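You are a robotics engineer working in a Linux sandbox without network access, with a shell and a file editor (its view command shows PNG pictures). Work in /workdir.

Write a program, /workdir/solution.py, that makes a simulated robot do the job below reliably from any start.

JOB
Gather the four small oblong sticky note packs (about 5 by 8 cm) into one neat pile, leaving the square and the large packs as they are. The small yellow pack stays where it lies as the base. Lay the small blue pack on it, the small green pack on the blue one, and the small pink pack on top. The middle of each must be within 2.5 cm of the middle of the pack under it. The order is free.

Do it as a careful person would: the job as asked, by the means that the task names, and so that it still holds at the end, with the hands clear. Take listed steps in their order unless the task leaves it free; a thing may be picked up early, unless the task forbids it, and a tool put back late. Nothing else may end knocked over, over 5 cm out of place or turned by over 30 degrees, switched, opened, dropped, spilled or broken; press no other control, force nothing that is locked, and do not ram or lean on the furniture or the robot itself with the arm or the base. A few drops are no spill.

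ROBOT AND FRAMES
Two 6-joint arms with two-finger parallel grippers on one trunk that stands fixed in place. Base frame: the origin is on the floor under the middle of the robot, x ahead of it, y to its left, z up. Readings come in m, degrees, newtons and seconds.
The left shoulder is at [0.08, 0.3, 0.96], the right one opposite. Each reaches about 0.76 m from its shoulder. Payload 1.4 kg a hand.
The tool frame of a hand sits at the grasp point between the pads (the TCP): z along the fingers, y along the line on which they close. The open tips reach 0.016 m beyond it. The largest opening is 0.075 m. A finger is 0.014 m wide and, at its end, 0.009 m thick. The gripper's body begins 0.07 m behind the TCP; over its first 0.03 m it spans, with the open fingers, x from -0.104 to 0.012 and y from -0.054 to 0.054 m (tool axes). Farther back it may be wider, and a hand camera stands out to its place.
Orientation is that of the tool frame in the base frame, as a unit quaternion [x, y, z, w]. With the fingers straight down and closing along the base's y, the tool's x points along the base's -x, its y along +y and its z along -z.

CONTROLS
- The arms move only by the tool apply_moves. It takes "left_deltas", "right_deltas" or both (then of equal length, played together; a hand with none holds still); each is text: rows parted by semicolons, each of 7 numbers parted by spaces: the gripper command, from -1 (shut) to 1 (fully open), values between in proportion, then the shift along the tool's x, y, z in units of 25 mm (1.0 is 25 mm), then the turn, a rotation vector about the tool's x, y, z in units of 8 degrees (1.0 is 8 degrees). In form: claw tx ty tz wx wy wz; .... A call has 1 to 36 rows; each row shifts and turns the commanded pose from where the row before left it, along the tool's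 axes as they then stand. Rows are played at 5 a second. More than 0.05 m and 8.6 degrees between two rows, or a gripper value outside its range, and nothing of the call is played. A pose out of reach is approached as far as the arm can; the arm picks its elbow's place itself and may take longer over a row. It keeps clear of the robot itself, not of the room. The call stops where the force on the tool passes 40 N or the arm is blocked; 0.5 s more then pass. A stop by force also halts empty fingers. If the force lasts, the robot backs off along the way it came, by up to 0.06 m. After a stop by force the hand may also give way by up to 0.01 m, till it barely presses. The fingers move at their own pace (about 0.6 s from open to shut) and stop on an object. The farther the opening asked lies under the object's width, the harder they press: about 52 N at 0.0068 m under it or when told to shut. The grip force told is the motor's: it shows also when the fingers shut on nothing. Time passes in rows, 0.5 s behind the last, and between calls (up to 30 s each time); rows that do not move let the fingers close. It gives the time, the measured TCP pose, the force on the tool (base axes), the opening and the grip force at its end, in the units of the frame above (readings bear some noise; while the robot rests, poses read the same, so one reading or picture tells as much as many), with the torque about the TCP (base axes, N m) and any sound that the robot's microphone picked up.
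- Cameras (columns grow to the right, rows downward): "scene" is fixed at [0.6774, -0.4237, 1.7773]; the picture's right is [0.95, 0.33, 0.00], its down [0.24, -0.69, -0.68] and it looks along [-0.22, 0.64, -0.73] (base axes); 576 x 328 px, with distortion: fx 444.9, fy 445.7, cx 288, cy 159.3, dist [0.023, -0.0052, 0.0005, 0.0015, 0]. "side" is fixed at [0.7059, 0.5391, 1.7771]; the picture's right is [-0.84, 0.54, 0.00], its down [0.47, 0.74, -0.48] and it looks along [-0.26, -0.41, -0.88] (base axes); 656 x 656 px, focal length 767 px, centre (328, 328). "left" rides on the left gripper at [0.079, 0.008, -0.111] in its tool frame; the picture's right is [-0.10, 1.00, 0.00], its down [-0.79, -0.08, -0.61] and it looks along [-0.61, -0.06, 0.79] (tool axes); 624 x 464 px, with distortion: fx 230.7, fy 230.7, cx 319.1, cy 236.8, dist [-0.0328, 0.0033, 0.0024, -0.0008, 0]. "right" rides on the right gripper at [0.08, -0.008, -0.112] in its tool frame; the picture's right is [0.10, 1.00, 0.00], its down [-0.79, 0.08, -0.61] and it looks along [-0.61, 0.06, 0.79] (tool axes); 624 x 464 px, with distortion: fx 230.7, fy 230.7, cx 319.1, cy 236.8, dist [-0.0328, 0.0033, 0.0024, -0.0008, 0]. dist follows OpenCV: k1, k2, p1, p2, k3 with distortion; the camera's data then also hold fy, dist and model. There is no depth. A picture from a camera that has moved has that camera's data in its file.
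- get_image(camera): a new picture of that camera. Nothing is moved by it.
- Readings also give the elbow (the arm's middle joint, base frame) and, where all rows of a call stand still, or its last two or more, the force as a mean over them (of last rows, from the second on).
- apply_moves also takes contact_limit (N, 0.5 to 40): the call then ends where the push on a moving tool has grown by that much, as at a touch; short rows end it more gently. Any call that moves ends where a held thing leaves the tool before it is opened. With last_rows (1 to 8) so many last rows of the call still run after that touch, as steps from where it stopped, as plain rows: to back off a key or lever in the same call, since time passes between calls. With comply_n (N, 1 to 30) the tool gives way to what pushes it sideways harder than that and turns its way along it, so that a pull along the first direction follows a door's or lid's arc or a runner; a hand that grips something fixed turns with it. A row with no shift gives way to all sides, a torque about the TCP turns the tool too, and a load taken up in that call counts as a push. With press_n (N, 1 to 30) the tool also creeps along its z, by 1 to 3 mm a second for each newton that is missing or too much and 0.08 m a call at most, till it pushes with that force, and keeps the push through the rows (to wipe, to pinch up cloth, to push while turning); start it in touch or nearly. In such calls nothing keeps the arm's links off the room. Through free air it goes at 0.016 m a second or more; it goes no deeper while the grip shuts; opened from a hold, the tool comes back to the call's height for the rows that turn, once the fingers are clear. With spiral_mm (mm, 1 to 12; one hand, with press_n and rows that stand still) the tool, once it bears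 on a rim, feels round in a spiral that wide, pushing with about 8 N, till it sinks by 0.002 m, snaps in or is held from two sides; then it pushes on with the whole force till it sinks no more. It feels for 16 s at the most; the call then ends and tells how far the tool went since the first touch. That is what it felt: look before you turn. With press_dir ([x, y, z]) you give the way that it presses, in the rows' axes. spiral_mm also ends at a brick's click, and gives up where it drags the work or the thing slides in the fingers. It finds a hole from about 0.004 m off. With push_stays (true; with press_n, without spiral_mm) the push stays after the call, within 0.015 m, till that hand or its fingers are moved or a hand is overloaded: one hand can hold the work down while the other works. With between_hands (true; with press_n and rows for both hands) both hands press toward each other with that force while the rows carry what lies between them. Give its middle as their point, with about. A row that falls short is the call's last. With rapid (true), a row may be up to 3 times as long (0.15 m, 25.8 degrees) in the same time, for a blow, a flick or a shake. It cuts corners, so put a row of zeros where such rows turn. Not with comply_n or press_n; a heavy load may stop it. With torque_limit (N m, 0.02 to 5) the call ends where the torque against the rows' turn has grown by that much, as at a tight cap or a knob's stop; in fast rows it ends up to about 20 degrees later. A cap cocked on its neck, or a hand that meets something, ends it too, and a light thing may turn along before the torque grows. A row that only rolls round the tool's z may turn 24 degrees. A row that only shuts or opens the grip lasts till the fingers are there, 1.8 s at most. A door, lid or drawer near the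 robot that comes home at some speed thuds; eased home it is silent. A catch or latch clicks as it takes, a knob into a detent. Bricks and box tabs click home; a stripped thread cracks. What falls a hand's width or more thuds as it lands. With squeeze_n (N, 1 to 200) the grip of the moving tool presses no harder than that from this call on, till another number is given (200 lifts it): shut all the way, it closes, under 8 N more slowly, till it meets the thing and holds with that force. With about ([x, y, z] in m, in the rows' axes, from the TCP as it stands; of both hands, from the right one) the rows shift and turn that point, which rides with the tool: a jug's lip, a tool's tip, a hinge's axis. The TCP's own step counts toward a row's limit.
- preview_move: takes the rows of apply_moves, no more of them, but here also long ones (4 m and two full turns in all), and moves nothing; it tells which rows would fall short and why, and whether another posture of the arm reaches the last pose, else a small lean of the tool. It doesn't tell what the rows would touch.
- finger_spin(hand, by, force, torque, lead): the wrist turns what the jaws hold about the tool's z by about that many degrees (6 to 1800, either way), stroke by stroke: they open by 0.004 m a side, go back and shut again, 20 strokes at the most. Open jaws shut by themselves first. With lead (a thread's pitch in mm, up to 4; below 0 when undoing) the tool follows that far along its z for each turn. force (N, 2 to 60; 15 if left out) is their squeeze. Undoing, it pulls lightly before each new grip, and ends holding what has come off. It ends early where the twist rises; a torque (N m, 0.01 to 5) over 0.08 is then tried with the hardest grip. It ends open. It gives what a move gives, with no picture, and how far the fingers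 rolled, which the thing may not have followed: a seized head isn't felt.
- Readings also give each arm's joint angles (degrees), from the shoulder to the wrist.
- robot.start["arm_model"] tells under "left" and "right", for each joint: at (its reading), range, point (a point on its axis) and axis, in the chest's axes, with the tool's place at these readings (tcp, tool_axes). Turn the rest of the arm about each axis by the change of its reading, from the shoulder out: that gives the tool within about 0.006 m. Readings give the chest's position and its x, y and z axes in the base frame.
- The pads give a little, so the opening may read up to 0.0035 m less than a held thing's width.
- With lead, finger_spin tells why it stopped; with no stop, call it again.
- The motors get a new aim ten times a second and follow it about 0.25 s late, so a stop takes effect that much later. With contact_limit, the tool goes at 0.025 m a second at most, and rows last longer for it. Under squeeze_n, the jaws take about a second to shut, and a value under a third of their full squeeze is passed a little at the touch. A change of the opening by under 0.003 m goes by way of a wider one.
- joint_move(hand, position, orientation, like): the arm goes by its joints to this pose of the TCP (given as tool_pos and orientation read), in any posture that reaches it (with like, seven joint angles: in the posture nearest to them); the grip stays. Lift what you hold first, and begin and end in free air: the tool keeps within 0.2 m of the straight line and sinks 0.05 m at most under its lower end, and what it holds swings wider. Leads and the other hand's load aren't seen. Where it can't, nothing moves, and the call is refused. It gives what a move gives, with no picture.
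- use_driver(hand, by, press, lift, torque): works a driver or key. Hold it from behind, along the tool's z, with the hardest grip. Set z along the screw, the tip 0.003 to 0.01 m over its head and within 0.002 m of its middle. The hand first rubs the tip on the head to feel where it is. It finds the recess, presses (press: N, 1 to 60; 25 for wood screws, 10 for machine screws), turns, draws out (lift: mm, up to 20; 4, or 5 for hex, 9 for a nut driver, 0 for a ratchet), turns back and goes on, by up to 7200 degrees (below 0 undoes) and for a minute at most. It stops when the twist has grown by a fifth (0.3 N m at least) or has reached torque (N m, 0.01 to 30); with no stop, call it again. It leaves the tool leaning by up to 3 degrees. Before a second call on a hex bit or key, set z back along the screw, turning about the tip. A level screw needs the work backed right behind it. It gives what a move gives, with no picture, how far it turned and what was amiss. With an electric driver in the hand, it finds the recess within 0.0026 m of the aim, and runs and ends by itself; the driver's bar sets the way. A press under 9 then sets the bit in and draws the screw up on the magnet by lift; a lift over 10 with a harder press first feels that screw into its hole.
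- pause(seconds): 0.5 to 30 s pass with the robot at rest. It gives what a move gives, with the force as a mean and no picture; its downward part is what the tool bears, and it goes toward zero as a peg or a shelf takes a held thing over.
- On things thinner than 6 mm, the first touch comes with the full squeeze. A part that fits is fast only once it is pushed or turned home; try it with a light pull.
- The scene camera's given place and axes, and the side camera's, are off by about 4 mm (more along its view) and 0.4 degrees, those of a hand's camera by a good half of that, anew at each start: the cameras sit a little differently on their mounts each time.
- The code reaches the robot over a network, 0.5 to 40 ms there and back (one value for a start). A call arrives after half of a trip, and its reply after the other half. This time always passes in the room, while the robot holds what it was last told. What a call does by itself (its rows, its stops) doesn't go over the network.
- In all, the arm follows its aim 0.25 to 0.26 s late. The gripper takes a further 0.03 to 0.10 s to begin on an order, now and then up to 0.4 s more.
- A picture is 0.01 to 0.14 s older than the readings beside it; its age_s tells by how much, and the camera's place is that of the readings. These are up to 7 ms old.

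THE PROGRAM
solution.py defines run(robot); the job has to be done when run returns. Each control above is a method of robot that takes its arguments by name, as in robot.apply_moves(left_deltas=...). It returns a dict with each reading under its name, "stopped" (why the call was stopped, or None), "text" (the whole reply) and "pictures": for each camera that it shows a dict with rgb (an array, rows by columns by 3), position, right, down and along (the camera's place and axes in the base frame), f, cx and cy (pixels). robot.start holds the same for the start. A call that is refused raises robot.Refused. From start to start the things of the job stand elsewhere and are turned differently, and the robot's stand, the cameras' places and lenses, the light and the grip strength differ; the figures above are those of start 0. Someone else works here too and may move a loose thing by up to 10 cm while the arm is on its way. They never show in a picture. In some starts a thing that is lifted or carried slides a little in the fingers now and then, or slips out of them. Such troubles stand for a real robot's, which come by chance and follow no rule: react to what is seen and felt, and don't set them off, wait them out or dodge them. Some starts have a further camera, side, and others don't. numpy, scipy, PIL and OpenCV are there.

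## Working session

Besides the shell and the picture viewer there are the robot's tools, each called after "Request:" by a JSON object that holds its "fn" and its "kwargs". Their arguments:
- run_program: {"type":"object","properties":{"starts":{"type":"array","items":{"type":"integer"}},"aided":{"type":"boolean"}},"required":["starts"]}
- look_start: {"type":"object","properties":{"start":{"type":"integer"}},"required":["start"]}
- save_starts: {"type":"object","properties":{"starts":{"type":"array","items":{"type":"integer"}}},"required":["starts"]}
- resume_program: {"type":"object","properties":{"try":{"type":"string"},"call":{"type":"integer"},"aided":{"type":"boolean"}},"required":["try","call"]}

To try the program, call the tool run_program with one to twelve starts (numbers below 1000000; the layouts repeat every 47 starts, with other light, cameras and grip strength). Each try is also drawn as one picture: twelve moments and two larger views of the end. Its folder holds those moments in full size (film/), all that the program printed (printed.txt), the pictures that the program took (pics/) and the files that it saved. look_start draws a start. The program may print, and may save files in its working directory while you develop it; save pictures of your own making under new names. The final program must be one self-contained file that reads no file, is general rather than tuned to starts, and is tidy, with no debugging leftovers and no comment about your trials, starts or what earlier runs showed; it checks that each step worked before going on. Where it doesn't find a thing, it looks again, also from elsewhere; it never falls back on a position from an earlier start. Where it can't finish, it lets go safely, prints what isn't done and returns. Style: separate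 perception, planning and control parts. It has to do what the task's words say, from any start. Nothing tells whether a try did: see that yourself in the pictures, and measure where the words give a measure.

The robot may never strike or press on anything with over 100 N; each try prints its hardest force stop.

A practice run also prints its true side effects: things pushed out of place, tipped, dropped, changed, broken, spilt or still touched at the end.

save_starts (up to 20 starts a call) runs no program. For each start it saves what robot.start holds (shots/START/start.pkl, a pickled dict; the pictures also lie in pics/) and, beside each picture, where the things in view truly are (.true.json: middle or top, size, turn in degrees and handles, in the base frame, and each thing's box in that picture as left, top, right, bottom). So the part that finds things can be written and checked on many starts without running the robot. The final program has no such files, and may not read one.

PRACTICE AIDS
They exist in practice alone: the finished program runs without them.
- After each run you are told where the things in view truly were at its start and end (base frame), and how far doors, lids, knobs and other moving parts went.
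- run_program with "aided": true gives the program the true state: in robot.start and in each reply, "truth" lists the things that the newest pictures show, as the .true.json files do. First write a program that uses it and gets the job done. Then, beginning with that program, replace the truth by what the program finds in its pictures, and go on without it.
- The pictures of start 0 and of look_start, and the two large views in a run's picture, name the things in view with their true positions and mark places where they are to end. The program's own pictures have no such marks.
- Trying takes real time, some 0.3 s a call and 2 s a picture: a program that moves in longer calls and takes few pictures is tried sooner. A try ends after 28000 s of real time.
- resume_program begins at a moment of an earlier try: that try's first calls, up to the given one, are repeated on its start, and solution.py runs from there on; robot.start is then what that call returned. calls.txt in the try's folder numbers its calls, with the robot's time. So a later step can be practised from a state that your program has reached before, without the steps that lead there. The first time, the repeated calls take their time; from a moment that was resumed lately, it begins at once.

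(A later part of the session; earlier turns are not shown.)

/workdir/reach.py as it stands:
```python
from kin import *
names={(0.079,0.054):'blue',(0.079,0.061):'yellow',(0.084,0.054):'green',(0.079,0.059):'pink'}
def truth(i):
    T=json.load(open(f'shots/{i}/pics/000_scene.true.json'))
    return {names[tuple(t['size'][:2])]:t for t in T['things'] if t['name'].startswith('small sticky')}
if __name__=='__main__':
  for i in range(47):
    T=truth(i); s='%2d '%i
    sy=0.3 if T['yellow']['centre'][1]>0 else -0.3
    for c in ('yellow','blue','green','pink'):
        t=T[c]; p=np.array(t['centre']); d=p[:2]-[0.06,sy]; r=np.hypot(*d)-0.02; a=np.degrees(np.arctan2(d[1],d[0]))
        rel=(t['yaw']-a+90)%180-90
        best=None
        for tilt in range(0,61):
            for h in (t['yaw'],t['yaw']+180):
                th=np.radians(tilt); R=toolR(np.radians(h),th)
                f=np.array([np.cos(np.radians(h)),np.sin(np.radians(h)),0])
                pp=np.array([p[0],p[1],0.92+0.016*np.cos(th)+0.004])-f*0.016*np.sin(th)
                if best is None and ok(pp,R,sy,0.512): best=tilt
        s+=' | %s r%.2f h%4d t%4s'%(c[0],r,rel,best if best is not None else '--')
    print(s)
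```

Request:
{"fn": "run_program", "kwargs": {"starts": [1], "aided": true}}

```text
start 1: the program ran to its end; ended at 31 s after 32 calls; force stops 0; side effects: none; picture: runs/004_start1/film.png
truly, at the start (base frame, m): small sticky note pack middle [0.652, 0.181, 0.925], turned -96.0 degrees; small sticky note pack middle [0.687, 0.336, 0.925], turned 72.0 degrees; small sticky note pack middle [0.579, -0.01, 0.925], turned -179.0 degrees; small sticky note pack middle [0.594, 0.335, 0.925], turned -90.0 degrees; bottle cap middle [0.595, 0.315, 0.826], turned -87.0 degrees; bottle cap middle [0.595, 0.251, 0.826], turned -91.0 degrees; bottle cap middle [0.595, 0.188, 0.826], turned -89.0 degrees; face mask pouch middle [0.636, -0.238, 1.003], turned -94.0 degrees; rice wine bottle middle [0.595, 0.315, 0.731], turned -87.0 degrees; face mask pouch middle [0.643, -0.346, 1.001], turned -98.0 degrees; rice wine bottle middle [0.595, 0.251, 0.731], turned -91.0 degrees; bottle cap middle [0.595, 0.124, 0.826], turned -94.0 degrees; bottle cap middle [0.647, 0.208, 0.826], turned -90.0 degrees; rice wine bottle middle [0.595, 0.188, 0.731], turned -89.0 degrees; bottle cap middle [0.647, 0.143, 0.826], turned -86.0 degrees; extra large sticky note pack middle [0.635, 0.486, 0.925], turned -73.0 degrees
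truly, at the end (base frame, m): small sticky note pack middle [0.652, 0.181, 0.925], turned -96.0 degrees; small sticky note pack middle [0.687, 0.336, 0.925], turned 72.0 degrees; small sticky note pack middle [0.579, -0.01, 0.925], turned -179.0 degrees; small sticky note pack middle [0.594, 0.335, 0.925], turned -90.0 degrees; bottle cap middle [0.595, 0.124, 0.826], turned -94.0 degrees; bottle cap middle [0.595, 0.188, 0.826], turned -89.0 degrees; face mask pouch middle [0.636, -0.238, 1.003], turned -94.0 degrees; face mask pouch middle [0.643, -0.346, 1.001], turned -98.0 degrees; bottle cap middle [0.595, 0.061, 0.826], turned -85.0 degrees; bottle cap middle [0.595, 0.251, 0.826], turned -91.0 degrees; bottle cap middle [0.647, 0.143, 0.826], turned -86.0 degrees; bottle cap middle [0.647, 0.208, 0.826], turned -90.0 degrees; bottle cap middle [0.647, 0.079, 0.826], turned -90.0 degrees; bottle cap middle [0.595, -0.003, 0.826], turned -90.0 degrees; square sticky note pack middle [0.685, -0.031, 0.925], turned -93.0 degrees; face mask pouch middle [0.687, -0.221, 0.998], turned -92.0 degrees
.9, 0.0, 45.5, 66.9, 96.1, 10.6] None []
go t 10.6 cmd [0.58 0.33 1.  ] err mm [  1.6  -0.7 -15.8] rot [ 0.3 -0.2  0.3] F [0.2, -1.2, 0.3] gap 0.0748 q [-3.5, 34.4, 0.0, 62.9, 47.5, 88.4, -2.7] None []
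still t 11.4 cmd [0.58 0.33 1.  ] err mm [  1.5  -0.7 -15.9] rot [ 0.2 -0.2  0.4] F [1.8, 0.8, -0.4] gap 0.0748 q [-3.5, 34.4, 0.0, 62.9, 47.5, 88.4, -2.7] None []
go t 13.3 cmd [0.56 0.33 0.98] err mm [  0.7   1.4 -16. ] rot [-0.  -0.4 -0.2] F [-11.3, 1.2, -3.5] gap 0.0748 q [0.8, 33.8, 0.0, 67.6, 50.2, 111.9, 35.1] None []
still t 14.0 cmd [0.56 0.33 0.98] err mm [  1.    1.4 -14.8] rot [ 0.1 -0.5 -0.1] F [-5.3, 0.6, -2.0] gap 0.0748 q [0.8, 33.8, 0.0, 67.3, 50.5, 112.0, 35.2] None []
go t 17.4 cmd [0.56 0.3  0.98] err mm [  0.3  -0.3 -14.4] rot [ 0.  -0.6  0.1] F [-6.1, -1.0, -2.1] gap 0.0748 q [-4.7, 34.5, 0.0, 65.8, 52.7, 66.3, -38.9] None []
still t 18.1 cmd [0.56 0.3  0.98] err mm [  0.6  -0.4 -14.3] rot [ 0.1 -0.6  0.2] F [-6.1, -0.5, -2.1] gap 0.0748 q [-4.7, 34.5, 0.0, 65.7, 52.6, 66.3, -38.8] None []
go t 20.0 cmd [0.62 0.18 0.99] err mm [ -0.8   1.8 -12.4] rot [-0.  -0.4 -0.2] F [2.6, -0.1, 1.1] gap 0.0748 q [12.2, 40.3, 0.0, 58.1, 39.1, 91.4, 1.5] None []
still t 20.8 cmd [0.62 0.18 0.99] err mm [ -0.8   2.  -12.7] rot [-0.  -0.4 -0.2] F [-2.9, 1.4, -0.6] gap 0.0748 q [12.2, 40.4, 0.0, 58.1, 39.2, 91.4, 1.5] None []
go t 22.9 cmd [0.66 0.33 0.99] err mm [ -1.2  -0.3 -14.8] rot [-0.2 -0.3  0.2] F [-1.7, -1.4, -0.2] gap 0.0748 q [-3.4, 42.3, 0.0, 58.5, 30.9, 87.5, -2.0] None []
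still t 23.6 cmd [0.66 0.33 0.99] err mm [ -1.1   0.  -14.9] rot [-0.2 -0.3  0.3] F [-5.7, -0.4, -0.8] gap 0.0748 q [-3.4, 42.3, 0.0, 58.5, 30.9, 87.6, -1.9] None []
go t 27.4 cmd [0.55 0.05 1.  ] err mm [  1.6   2.7 -14.7] rot [-0.2 -0.5 -0.3] F [-10.3, 7.2, -4.0] gap 0.0748 q [27.7, 36.6, 0.0, 61.5, 41.7, 94.9, 5.7] None []
still t 28.1 cmd [0.55 0.05 1.  ] err mm [  1.6   2.7 -14.4] rot [-0.2 -0.5 -0.3] F [-5.0, 4.1, -2.9] gap 0.0748 q [27.7, 36.6, 0.0, 61.5, 41.7, 94.8, 5.7] None []
go t 30.2 cmd [0.45 0.2  1.1 ] err mm [ 30.5 -45.6 -49.5] rot [-1.4 -9.7 -6.2] F [-8.4, 3.5, -5.0] gap 0.0748 q [19.2, 39.2, 0.0, 34.4, 86.8, 93.4, 12.4] None []
still t 30.9 cmd [0.45 0.2  1.1 ] err mm [ 30.2 -44.9 -49.1] rot [-1.4 -9.7 -6.1] F [-3.9, 0.6, -1.9] gap 0.0748 q [19.1, 39.2, 0.0, 34.2, 87.0, 93.4, 12.4] None []
left hand would fall short: row 1 (row 1: joint 4 at its end (1 is at the shoulder); short by 0.299 m and 0.0 degrees; no clear posture reaches the last pose from here)
```

```bash
cd /workdir/runs/004_start1; ls . pics | head -60; head -c 3800 printed.txt
```

```text
.:
calls.txt
film
film.png
log.pkl
pics
printed.txt
solution.py

pics:
000_left.json
000_left.png
000_right.json
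000_right.png
000_scene.json
000_scene.png
000_side.json
000_side.png
004_left.json
004_left.png
008_left.json
008_left.png
011_left.json
011_left.png
015_left.json
015_left.png
018_left.json
018_left.png
022_left.json
022_left.png
025_left.json
025_left.png
029_left.json
029_left.png
033_left.json
033_left.png
036_left.json
036_left.png
/workdir/runs/004_start1 ['Refused', 'start']
up t 2.2 cmd [0.3777 0.3028 1.0353] err mm [  2.1   0.5 -24.2] rot [0.2 0.8 0.1] F [-0.7, -0.2, -2.0] gap 0.0748 q [-0.5, 22.0, 0.0, 71.2, 87.5, 90.2, -0.4] None []
time_s: 2.2
left_tool_pos: [0.3798, 0.3033, 1.0111]
left_orientation: [-0.001, 1.0, 0.002, -0.007]
left_force: [-0.7, -0.2, -2.0]
left_ft_torque: [-0.01, 0.0, 0.01]
left_finger_gap: 0.0748
left_gripper_force: 0.0
left_joint angles: [-0.5, 22.0, 0.0, 71.2, 87.5, 90.2, -0.4]
left_elbow: [0.1769, 0.3015, 1.2068]
left hand out of reach, approached as far as the arm can: row 8 (row 8: joint 4 at its end (1 is at the shoulder); short by 0.019 m and 0.0 degrees)
right_tool_pos: [0.3962, -0.3018, 0.8844]
right_orientation: [0.0, 1.0, 0.0, -0.001]
right_force: [0.3, -0.4, 0.3]
right_ft_torque: [-0.02, -0.03, -0.02]
right_finger_gap: 0.0753
right_gripper_force: 0.1
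right_joint angles: [-0.3, 26.7, 0.0, 93.4, 60.0, 90.0, -0.2]
right_elbow: [0.1998, -0.2999, 1.1939]
left joints allow a turn about the tool's z of: [120.0, -120.0]
chest position: [0.0002, -0.0001, 0.9599]
chest axes: [[1.0, 0.0, 0.0], [0.0, 1.0, 0.0], [0.0, 0.0, 1.0]]
still t 2.9 cmd [0.3777 0.3028 1.0353] err mm [  2.1   0.5 -24.2] rot [0.2 0.8 0.1] F [-0.6, -0.4, -2.4] gap 0.0748 q [-0.5, 22.0, 0.0, 71.2, 87.5, 90.2, -0.4] None []
still t 3.7 cmd [0.3777 0.3028 1.0353] err mm [  2.2   0.5 -24.2] rot [0.2 0.8 0.1] F [-0.5, 0.6, -1.8] gap 0.0748 q [-0.5, 22.0, 0.0, 71.2, 87.5, 90.2, -0.4] None []
dict_keys(['stopped', 'text', 'taken', 'truth', 'pictures']) taken
go t 5.7 cmd [0.5  0.25 1.06] err mm [ -0.3   1.3 -16. ] rot [-0.3 -0.4 -0.1] F [-11.2, 3.1, -6.6] gap 0.0748 q [6.4, 35.3, 0.0, 42.8, 81.6, 91.9, 6.1] None []
still t 6.4 cmd [0.5  0.25 1.06] err mm [  0.8   0.9 -15.7] rot [-0.2 -0.6 -0. ] F [-5.3, 0.7, -3.3] gap 0.0748 q [6.5, 35.5, 0.0, 42.5, 81.6, 92.1, 6.1] None []
go t 8.0 cmd [0.55 0.2  1.04] err mm [  0.5   1.  -13.5] rot [-0.  -0.4 -0.4] F [-11.4, 2.7, -5.5] gap 0.0748 q [12.5, 37.9, 0.0, 45.5, 66.9, 96.1, 10.6] None []
still t 8.7 cmd [0.55 0.2  1.04] err mm [  0.6   0.9 -14. ] rot [-0.  -0.3 -0.4] F [-6.6, 2.5, -1.9] gap 0.0748 q [12.5, 37.9, 0.0, 45.5, 66.9, 96.1, 10.6] None []
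go t 10.6 cmd [0.58 0.33 1.  ] err mm [  1.6  -0.7 -15.8] rot [ 0.3 -0.2  0.3] F [0.2, -1.2, 0.3] gap 0.0748 q [-3.5, 34.4, 0.0, 62.9, 47.5, 88.4, -2.7] None []
still t 11.4 cmd [0.58 0.33 1.  ] err mm [  1.5  -0.7 -15.9] rot [ 0.2 -0.2  0.4] F [1.8, 0.8, -0.4] gap 0.0748 q [-3.5, 34.4, 0.0, 62.9, 47.5, 88.4, -2.7] None []
go t 13.3 cmd [0.56 0.33 0.98] err mm [  0.7   1.4 -16. ] rot [-0.  -0.4 -0.2] F [-11.3, 1.2, -3.5] gap 0.0748 q [0.8, 33.8, 0.0, 67.6, 50.2, 111.9, 35.1] None []
still t 14.0 cmd [0.56 0.33 0.98] err mm [  1.    1.4 -14.8] rot [ 0.1 -0.5 -0.1] F [-5.3, 0.6, -2.0] gap 0.0748 q [0.8, 33.8, 0.0, 67.3, 50.5, 112.0, 35.2] None []
go t 17.4 cmd [0.56 0.3  0.98] err mm [  0.3  -0.3 -14.4] rot [ 0.  -0.6  0.1] F [-6.1, -1.0, -2.1] gap 0.0748 q [-4.7, 34.5, 0.0, 65.8, 52.7, 66.3, -38.9] None []
still t 18.1 cmd [0.56 0.3  0.98] err mm [  0.6  -0.4 -14.3] rot [ 0.1 -0.6  0.2] F [-6.1, -0.5, -2.1] gap 0.0748 q [-4.7, 34.5, 0.0, 65.7, 52.6, 66.3, -38.8] None []
go t 20.0 cmd [0.62 0.18 0.99] err mm [ -0.8   1.8 -12.4] rot [-0.  -0.4 -0.2] F [2.6, -0.1, 1.1] gap 0.0748 q [12.2, 40.3, 0.0, 58.1, 39.1, 91.4, 1.5] None []
still t 20.8 cmd [0.62 0.18 0.99] err mm [ -0.8   2.  -12.7] rot [-0.  -0.4 -0.2] F [-2.9, 1.4, -0.6] gap 0.0748 q [12.2, 40.4, 0.0, 58.1, 39.2, 91.4, 1.5] None []
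go t 22.9 cmd [0.66 0.33 0.99] err mm [ -1.2  -0.3 -14.8] rot [-0.2 -0.3  0.2] F [-1.7, -1.4, -0.2] gap 0.0748 q [-3.4, 42.3, 0.0, 58.5, 30.9, 87.5, -2.0] None []
still t 23.6 cmd [0.66 0.33 0.99] err mm [ -1.1   0.  -14.9] rot [-0.2 -0.3  0.3] F [-5.7, -0.4, -0.8] gap 0.0748 q [-3.4, 42.3, 0.0,
```

View /workdir/runs/004_start1/film.png

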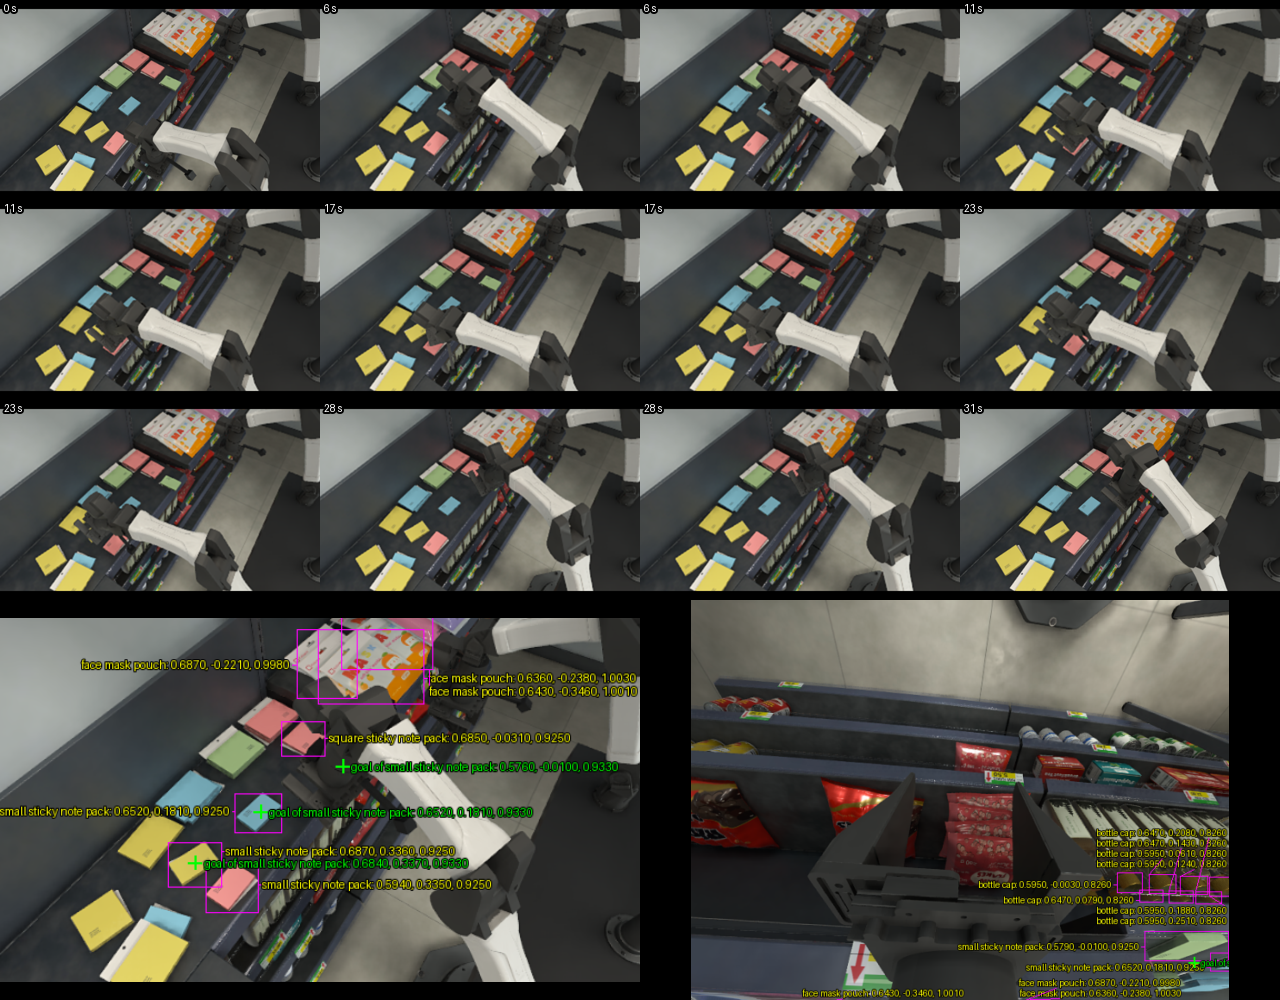

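```bash
cd /workdir; cat > mp.py <<'E'
import cv2,sys,numpy as np,os
nc=int(sys.argv[1]); fs=sys.argv[2:]
ims=[]
for f in fs:
    im=cv2.imread(f); cv2.putText(im,os.path.basename(f)[:-4],(5,20),0,0.6,(0,255,255),2); ims.append(im)
h=max(i.shape[0] for i in ims);w=max(i.shape[1] for i in ims)
ims=[np.pad(i,((0,h-i.shape[0]),(0,w-i.shape[1]),(0,0))) for i in ims]
while len(ims)%nc: ims.append(ims[0]*0)
cv2.imwrite('/workdir/m.png',np.vstack([np.hstack(ims[k:k+nc]) for k in range(0,len(ims),nc)]))
E
python mp.py 3 $(ls runs/004_start1/pics/0*_left.png | tail -9); python - <<'E'
import pickle
L=pickle.load(open('/workdir/runs/004_start1/log.pkl','rb'))
p=[l for l in L if l['tag']=='pic'][2]
print(p.keys(),p['taken'],[t for t in p['truth'] if 'pack' in t['name']] if isinstance(p['truth'],list) else p['truth'])
print({k:v for k,v in p['pictures']['left'].items() if k!='rgb'})
E
```

```text
dict_keys(['tag', 'stopped', 'text', 'taken', 'truth', 'pictures'])  [{'name': 'small sticky note pack', 'centre': [0.652, 0.181, 0.925], 'size': [0.079, 0.054, 0.01], 'yaw': -96.0, 'tilt': 0, 'foot_top_z': [0.92, 0.93]}, {'name': 'small sticky note pack', 'centre': [0.687, 0.336, 0.925], 'size': [0.079, 0.061, 0.01], 'yaw': 72.0, 'tilt': 0, 'foot_top_z': [0.92, 0.93]}, {'name': 'small sticky note pack', 'centre': [0.579, -0.01, 0.925], 'size': [0.084, 0.054, 0.01], 'yaw': -179.0, 'tilt': 0, 'foot_top_z': [0.92, 0.93]}, {'name': 'small sticky note pack', 'centre': [0.594, 0.335, 0.925], 'size': [0.079, 0.059, 0.01], 'yaw': -90.0, 'tilt': 0, 'foot_top_z': [0.92, 0.93]}, {'name': 'extra large sticky note pack', 'centre': [0.635, 0.486, 0.925], 'size': [0.137, 0.079, 0.01], 'yaw': -73.0, 'tilt': 0, 'foot_top_z': [0.92, 0.93]}, {'name': 'large sticky note pack', 'centre': [0.627, 0.51, 0.935],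 'size': [0.104, 0.1, 0.01], 'yaw': -82.0, 'tilt': 0, 'foot_top_z': [0.93, 0.94]}, {'name': 'large sticky note pack', 'centre': [0.787, 0.344, 0.925], 'size': [0.104, 0.079, 0.01], 'yaw': -84.0, 'tilt': 0, 'foot_top_z': [0.92, 0.93]}, {'name': 'large sticky note pack', 'centre': [0.793, 0.229, 0.935], 'size': [0.111, 0.079, 0.01], 'yaw': -90.0, 'tilt': 0, 'foot_top_z': [0.93, 0.94]}, {'name': 'large sticky note pack', 'centre': [0.788, 0.222, 0.925], 'size': [0.111, 0.079, 0.01], 'yaw': -85.0, 'tilt': 0, 'foot_top_z': [0.92, 0.93]}, {'name': 'square sticky note pack', 'centre': [0.741, 0.5, 0.925], 'size': [0.084, 0.079, 0.01], 'yaw': -105.0, 'tilt': 0, 'foot_top_z': [0.92, 0.93]}]
{'position': array([0.4522, 0.3353, 1.0299]), 'right': array([0.0745, 0.9953, 0.062 ]), 'down': array([ 0.2917, -0.0812,  0.953 ]), 'along': array([ 0.9536, -0.0529, -0.2964]), 'f': 230.7, 'cx': 319.1, 'cy': 236.8, 'fy': 230.7, 'dist': array([-0.0328,  0.0033,  0.0024, -0.0008,  0.    ]), 'model': 'radial', 'age_s': 0.023}
```

View /workdir/m.png

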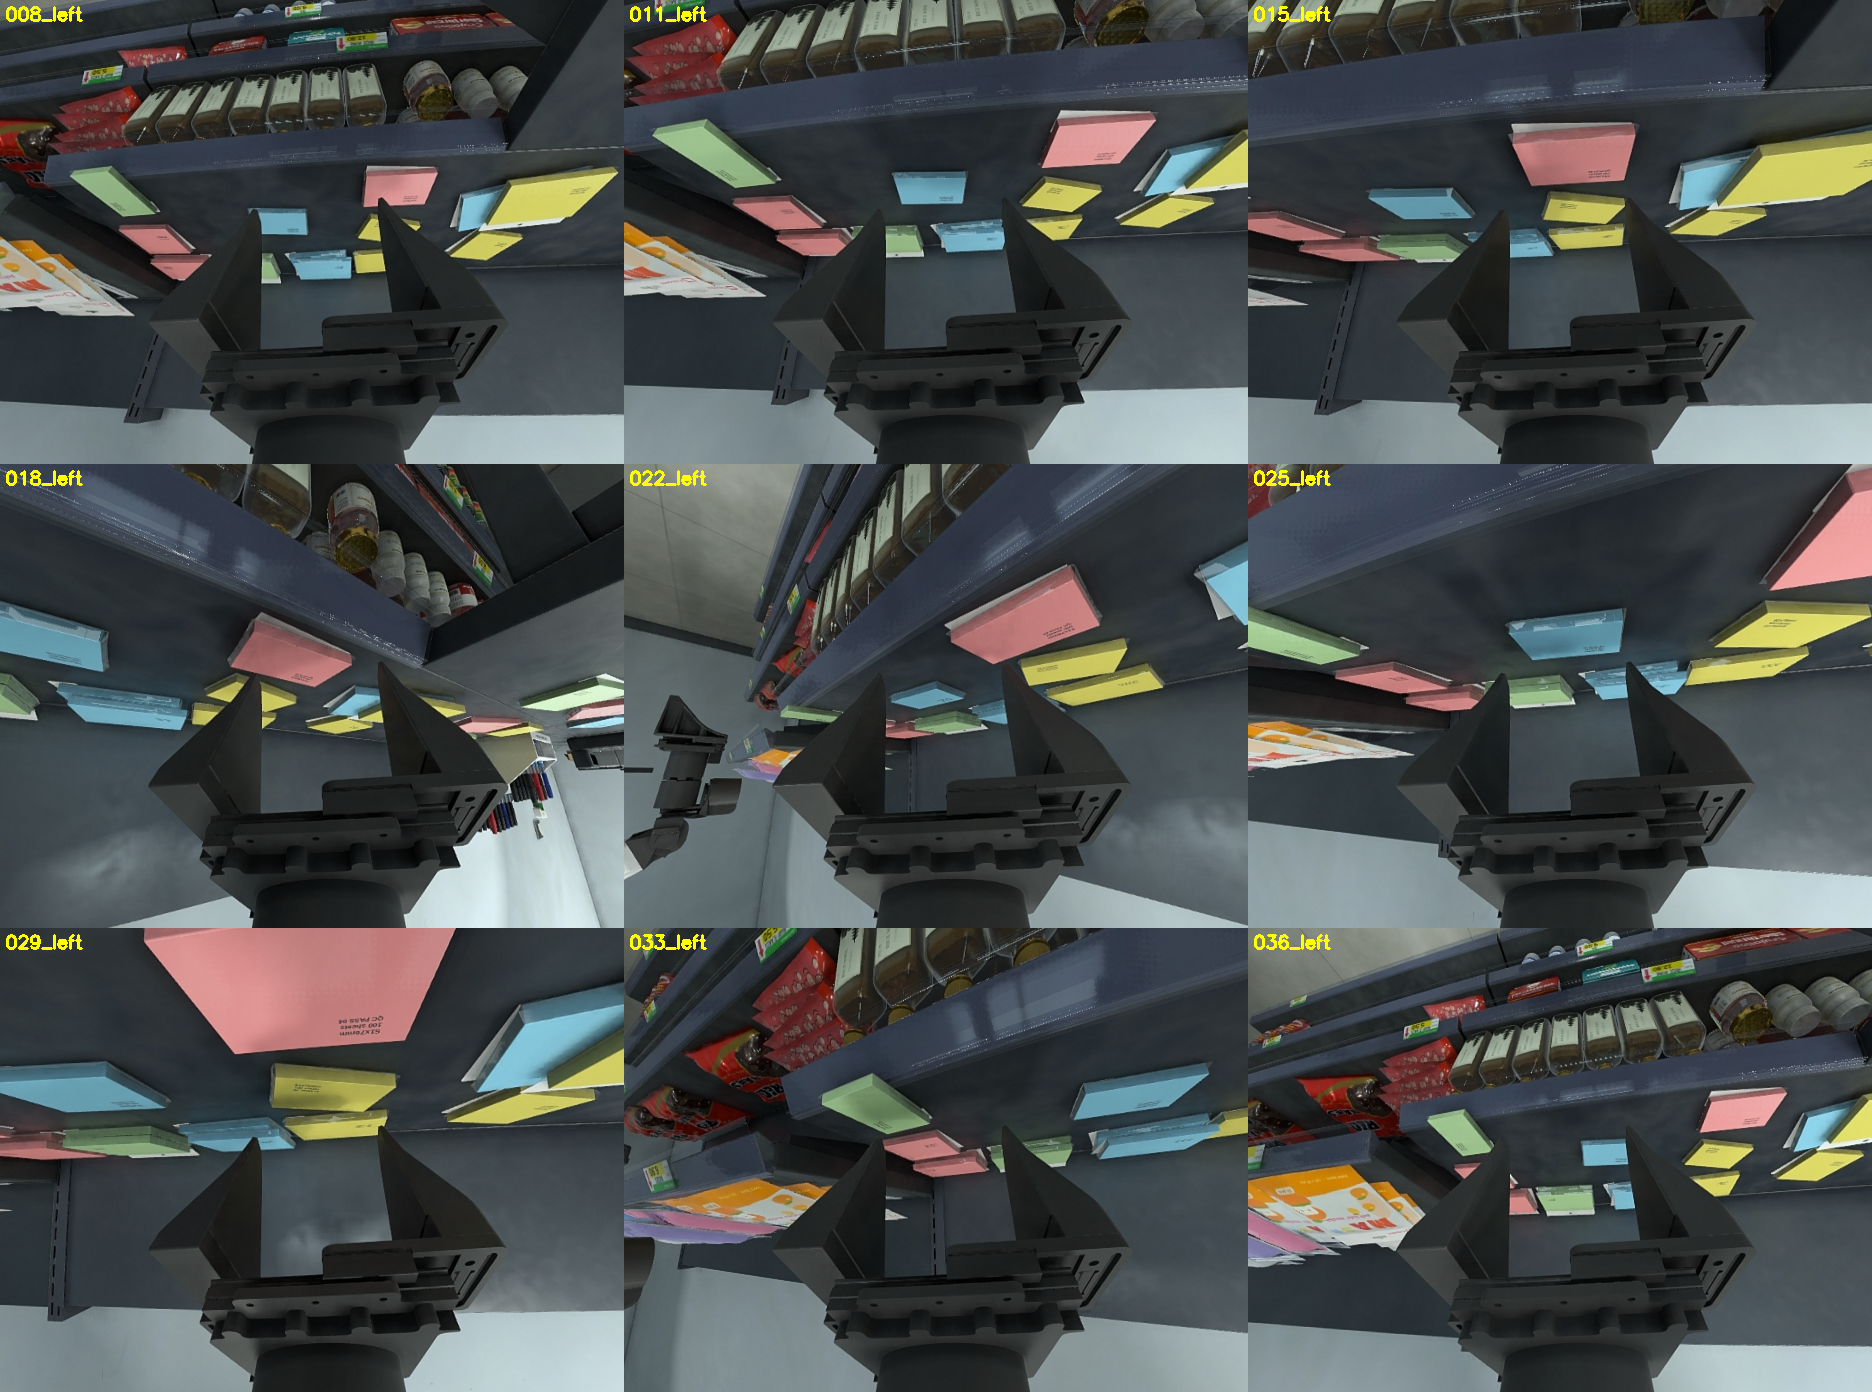

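```bash
cd /workdir; python - <<'E'
import cv2,numpy as np
def crop(f,x0,y0,x1,y1,s,g=1.0):
    im=cv2.imread(f)[y0:y1,x0:x1]
    im=(255*(im/255.)**g).astype(np.uint8)
    return cv2.resize(im,None,fx=s,fy=s,interpolation=cv2.INTER_CUBIC)
a=crop('runs/004_start1/pics/015_left.png',110,100,430,270,4,0.7)
b=crop('runs/004_start1/pics/025_left.png',220,120,540,290,4,0.7)
cv2.imwrite('m.png',np.vstack([a,b]))
a=crop('shots/2/pics/000_side.png',100,260,540,620,3,0.7)
cv2.imwrite('m2.png',a)
E
```

```text
(no output)
```

View /workdir/m.png

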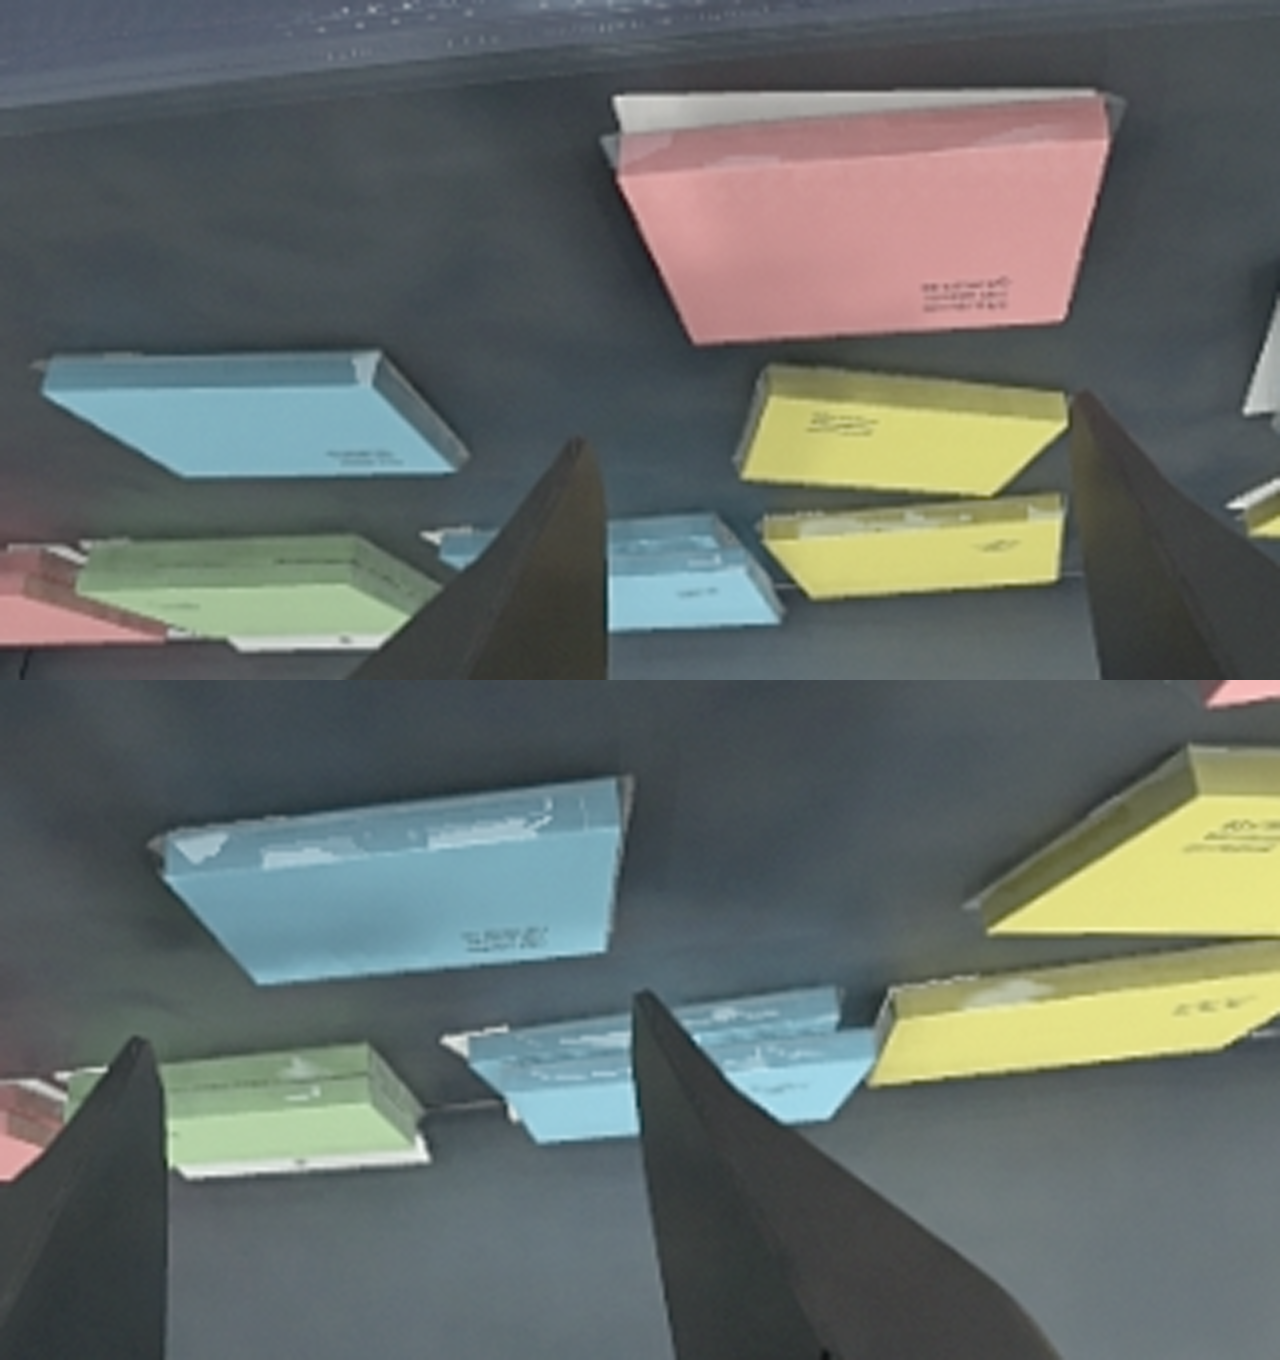

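View /workdir/m2.png

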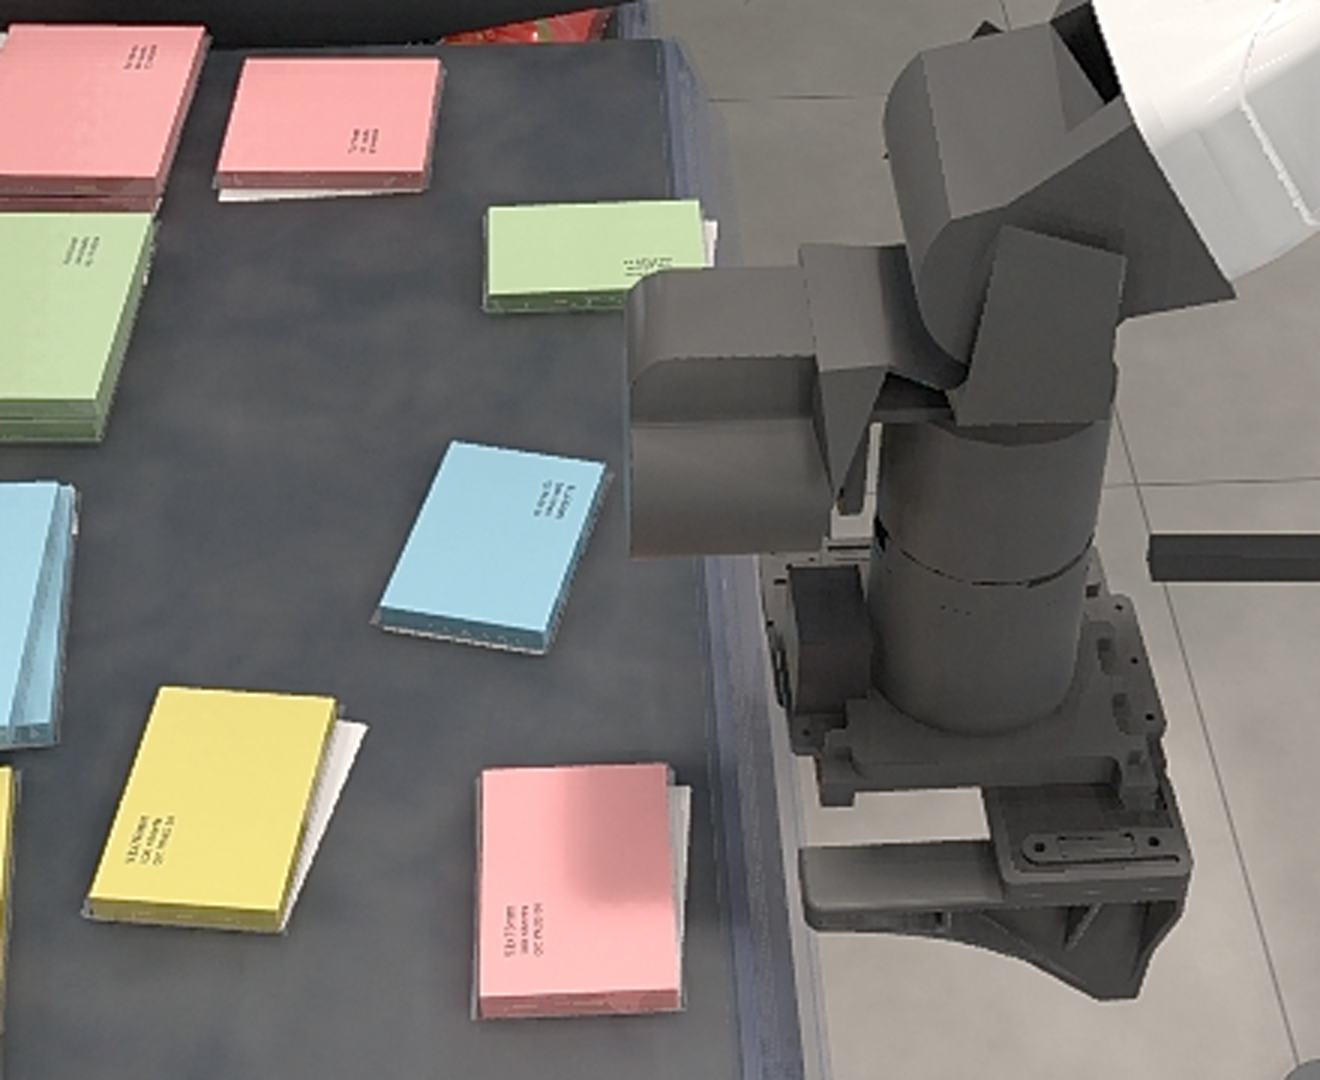

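```bash
cd /workdir; cat > colstat.py <<'E'
from reach import *
import cv2
def proj(p,P):
    R=np.array([p['right'],p['down'],p['along']]);c=(np.atleast_2d(P)-p['position'])@R.T
    x,y=c[:,0]/c[:,2],c[:,1]/c[:,2];k=p.get('dist',np.zeros(5));r2=x*x+y*y;f=1+k[0]*r2+k[1]*r2*r2
    return np.c_[p['f']*(x*f+2*k[2]*x*y+k[3]*(r2+2*x*x))+p['cx'],p.get('fy',p['f'])*(y*f+k[2]*(r2+2*y*y)+2*k[3]*x*y)+p['cy']]
rows=[];st={}
for i in range(50):
    s=pickle.load(open(f'shots/{i}/start.pkl','rb'));T=truth(i);row=[]
    for cam in('scene','side'):
        p=s['pictures'][cam]
        for c in('yellow','blue','green','pink'):
            u=proj(p,np.array(T[c]['centre'])+[0,0,0.005])[0]
            sc=p['f']/np.linalg.norm(p['position']-T[c]['centre'])*0.13/56
            M=np.array([[sc,0,u[0]-28*sc],[0,sc,u[1]-28*sc]])
            im=cv2.warpAffine(p['rgb'],M,(56,56),flags=cv2.WARP_INVERSE_MAP|cv2.INTER_LINEAR);row.append(im)
            m=np.median(im[23:33,23:33].reshape(-1,3),0)
            h=cv2.cvtColor(np.float32(m[None,None]/255),cv2.COLOR_RGB2HSV)[0,0];h[0]=(h[0]+30)%360-30
            st.setdefault(c,[]).append(h)
    rows.append(np.hstack(row))
rows+= [rows[0]*0]
cv2.imwrite('m.png',np.hstack([np.vstack(rows[k:k+17]) for k in(0,17,34)])[...,::-1])
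for c,v in st.items(): print(c);print(np.percentile(v,[0,3,10,50,90,97,100],axis=0).T.round(2))
E
python colstat.py
```

```text
yellow
[[42.61 47.27 49.89 53.3  57.19 60.02 64.88]
 [ 0.36  0.41  0.45  0.52  0.56  0.57  0.62]
 [ 0.51  0.63  0.67  0.78  0.9   0.93  1.  ]]
blue
[[1.8558e+02 1.9137e+02 1.9344e+02 1.9677e+02 2.0074e+02 2.0293e+02
  2.4000e+02]
 [4.0000e-02 3.1000e-01 3.2000e-01 3.8000e-01 4.2000e-01 4.5000e-01
  4.9000e-01]
 [2.2000e-01 5.7000e-01 6.3000e-01 7.1000e-01 8.3000e-01 8.6000e-01
  9.9000e-01]]
green
[[7.3000e+01 7.9180e+01 8.5150e+01 9.4430e+01 1.0544e+02 1.1836e+02
  1.8000e+02]
 [2.0000e-02 2.0000e-01 2.3000e-01 2.6000e-01 2.9000e-01 3.1000e-01
  3.2000e-01]
 [2.4000e-01 5.6000e-01 6.0000e-01 6.8000e-01 7.7000e-01 8.2000e-01
  9.2000e-01]]
pink
[[-15.25  -9.88  -5.12   0.     3.38   5.76   7.66]
 [  0.22   0.27   0.31   0.35   0.4    0.42   0.45]
 [  0.49   0.54   0.68   0.87   0.98   1.     1.  ]]
```

View /workdir/m.png

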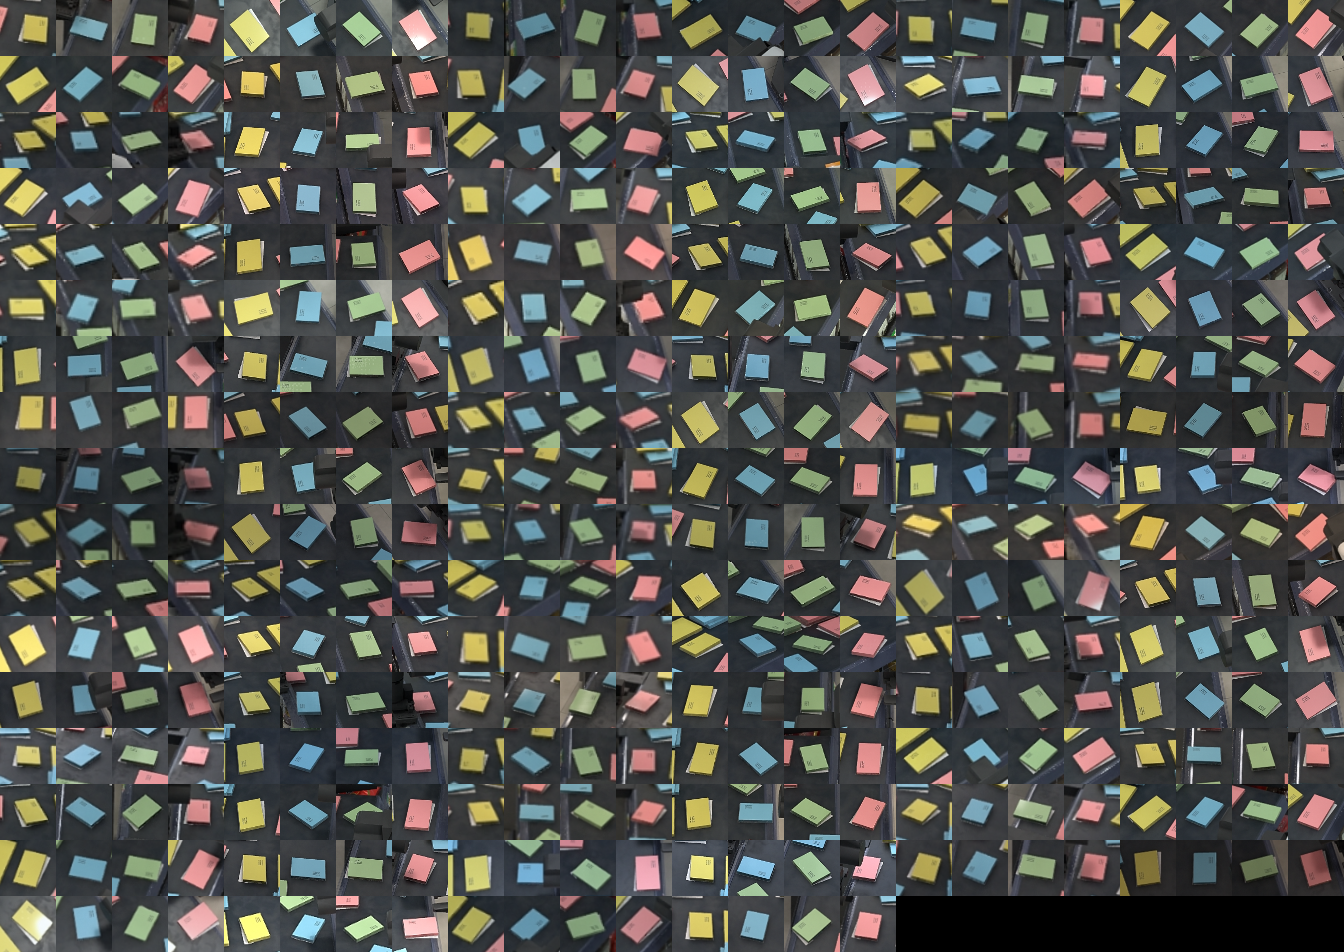

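```bash
cd /workdir; cat > tips.py <<'E'
import pickle,numpy as np,cv2
from scipy.spatial.transform import Rotation as Rot
def proj(p,P):
    R=np.array([p['right'],p['down'],p['along']]);c=(np.atleast_2d(P)-p['position'])@R.T
    x,y=c[:,0]/c[:,2],c[:,1]/c[:,2];k=p.get('dist',np.zeros(5));r2=x*x+y*y;f=1+k[0]*r2+k[1]*r2*r2
    return np.c_[p['f']*(x*f+2*k[2]*x*y+k[3]*(r2+2*x*x))+p['cx'],p.get('fy',p['f'])*(y*f+k[2]*(r2+2*y*y)+2*k[3]*x*y)+p['cy']]
ims=[]
for i in range(18):
    s=pickle.load(open(f'shots/{i}/start.pkl','rb'));p=s['pictures']['left']
    P=np.array(s['left_tool_pos']);R=Rot.from_quat(s['left_orientation']).as_matrix()
    print(i,((p['position']-P)@R).round(4),(np.array([p['right'],p['along']])@R).round(3).ravel(),p['cx'],p['cy'],p['dist'])
    im=(255*(p['rgb'][180:250,230:410,::-1]/255.)**0.55).astype(np.uint8);im=cv2.resize(im,None,fx=3,fy=3,interpolation=cv2.INTER_CUBIC)
    for sy in(-1,1):
        for x in(-0.007,0.007):
            u=proj(p,P+R@[x,sy*0.0375,0.016])[0];cv2.circle(im,tuple(int(v) for v in (u-[230,180]+0.5)*3),2,(0,0,255),-1)
    ims.append(im)
cv2.imwrite('m.png',np.vstack([np.hstack(ims[k:k+3]) for k in range(0,18,3)]))
E
python tips.py
```

```text
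0 [ 0.0789  0.0081 -0.1111] [-0.098  0.995 -0.    -0.608 -0.059  0.792] 319.1 236.8 [-0.0328  0.0033  0.0024 -0.0008  0.    ]
1 [ 0.0794  0.007  -0.1118] [-0.098  0.995 -0.001 -0.608 -0.059  0.792] 319.1 236.8 [-0.0328  0.0033  0.0024 -0.0008  0.    ]
2 [ 0.0794  0.0087 -0.1119] [-0.096  0.995 -0.002 -0.608 -0.057  0.792] 319.1 236.8 [-0.0328  0.0033  0.0024 -0.0008  0.    ]
3 [ 0.0784  0.0079 -0.1115] [-0.099  0.995 -0.001 -0.609 -0.06   0.791] 319.1 236.8 [-0.0328  0.0033  0.0024 -0.0008  0.    ]
4 [ 0.0788  0.0085 -0.1118] [-0.097  0.995  0.001 -0.608 -0.06   0.791] 319.1 236.8 [-0.0328  0.0033  0.0024 -0.0008  0.    ]
5 [ 0.0796  0.0085 -0.1119] [-0.096  0.995 -0.003 -0.61  -0.057  0.791] 319.1 236.8 [-0.0328  0.0033  0.0024 -0.0008  0.    ]
6 [ 0.0796  0.0072 -0.112 ] [-0.097  0.995  0.001 -0.608 -0.06   0.791] 319.1 236.8 [-0.0328  0.0033  0.0024 -0.0008  0.    ]
7 [ 0.0801  0.0088 -0.1121] [-0.097  0.995 -0.    -0.61  -0.06   0.79 ] 319.1 236.8 [-0.0328  0.0033  0.0024 -0.0008  0.    ]
8 [ 0.0786  0.0081 -0.1117] [-0.098  0.995  0.001 -0.608 -0.06   0.792] 319.1 236.8 [-0.0328  0.0033  0.0024 -0.0008  0.    ]
9 [ 0.0787  0.008  -0.112 ] [-0.099  0.995 -0.001 -0.608 -0.06   0.792] 319.1 236.8 [-0.0328  0.0033  0.0024 -0.0008  0.    ]
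10 [ 0.0801  0.008  -0.112 ] [-0.096  0.995 -0.001 -0.608 -0.058  0.792] 319.1 236.8 [-0.0328  0.0033  0.0024 -0.0008  0.    ]
11 [ 0.0795  0.0087 -0.1115] [-0.1    0.995  0.001 -0.608 -0.062  0.791] 319.1 236.8 [-0.0328  0.0033  0.0024 -0.0008  0.    ]
12 [ 0.08    0.0083 -0.1121] [-0.098  0.995 -0.    -0.608 -0.06   0.792] 319.1 236.8 [-0.0328  0.0033  0.0024 -0.0008  0.    ]
13 [ 0.0787  0.0071 -0.1118] [-0.098  0.995 -0.    -0.609 -0.06   0.791] 319.1 236.8 [-0.0328  0.0033  0.0024 -0.0008  0.    ]
14 [ 0.0802  0.0079 -0.1117] [-0.098  0.995  0.    -0.609 -0.06   0.791] 319.1 236.8 [-0.0328  0.0033  0.0024 -0.0008  0.    ]
15 [ 0.0805  0.0082 -0.1117] [-0.098  0.995  0.002 -0.609 -0.062  0.791] 319.1 236.8 [-0.0328  0.0033  0.0024 -0.0008  0.    ]
16 [ 0.0802  0.0083 -0.1119] [-0.095  0.996  0.001 -0.61  -0.059  0.79 ] 319.1 236.8 [-0.0328  0.0033  0.0024 -0.0008  0.    ]
17 [ 0.0791  0.0088 -0.112 ] [-0.099  0.995  0.002 -0.61  -0.062  0.79 ] 319.1 236.8 [-0.0328  0.0033  0.0024 -0.0008  0.    ]
```

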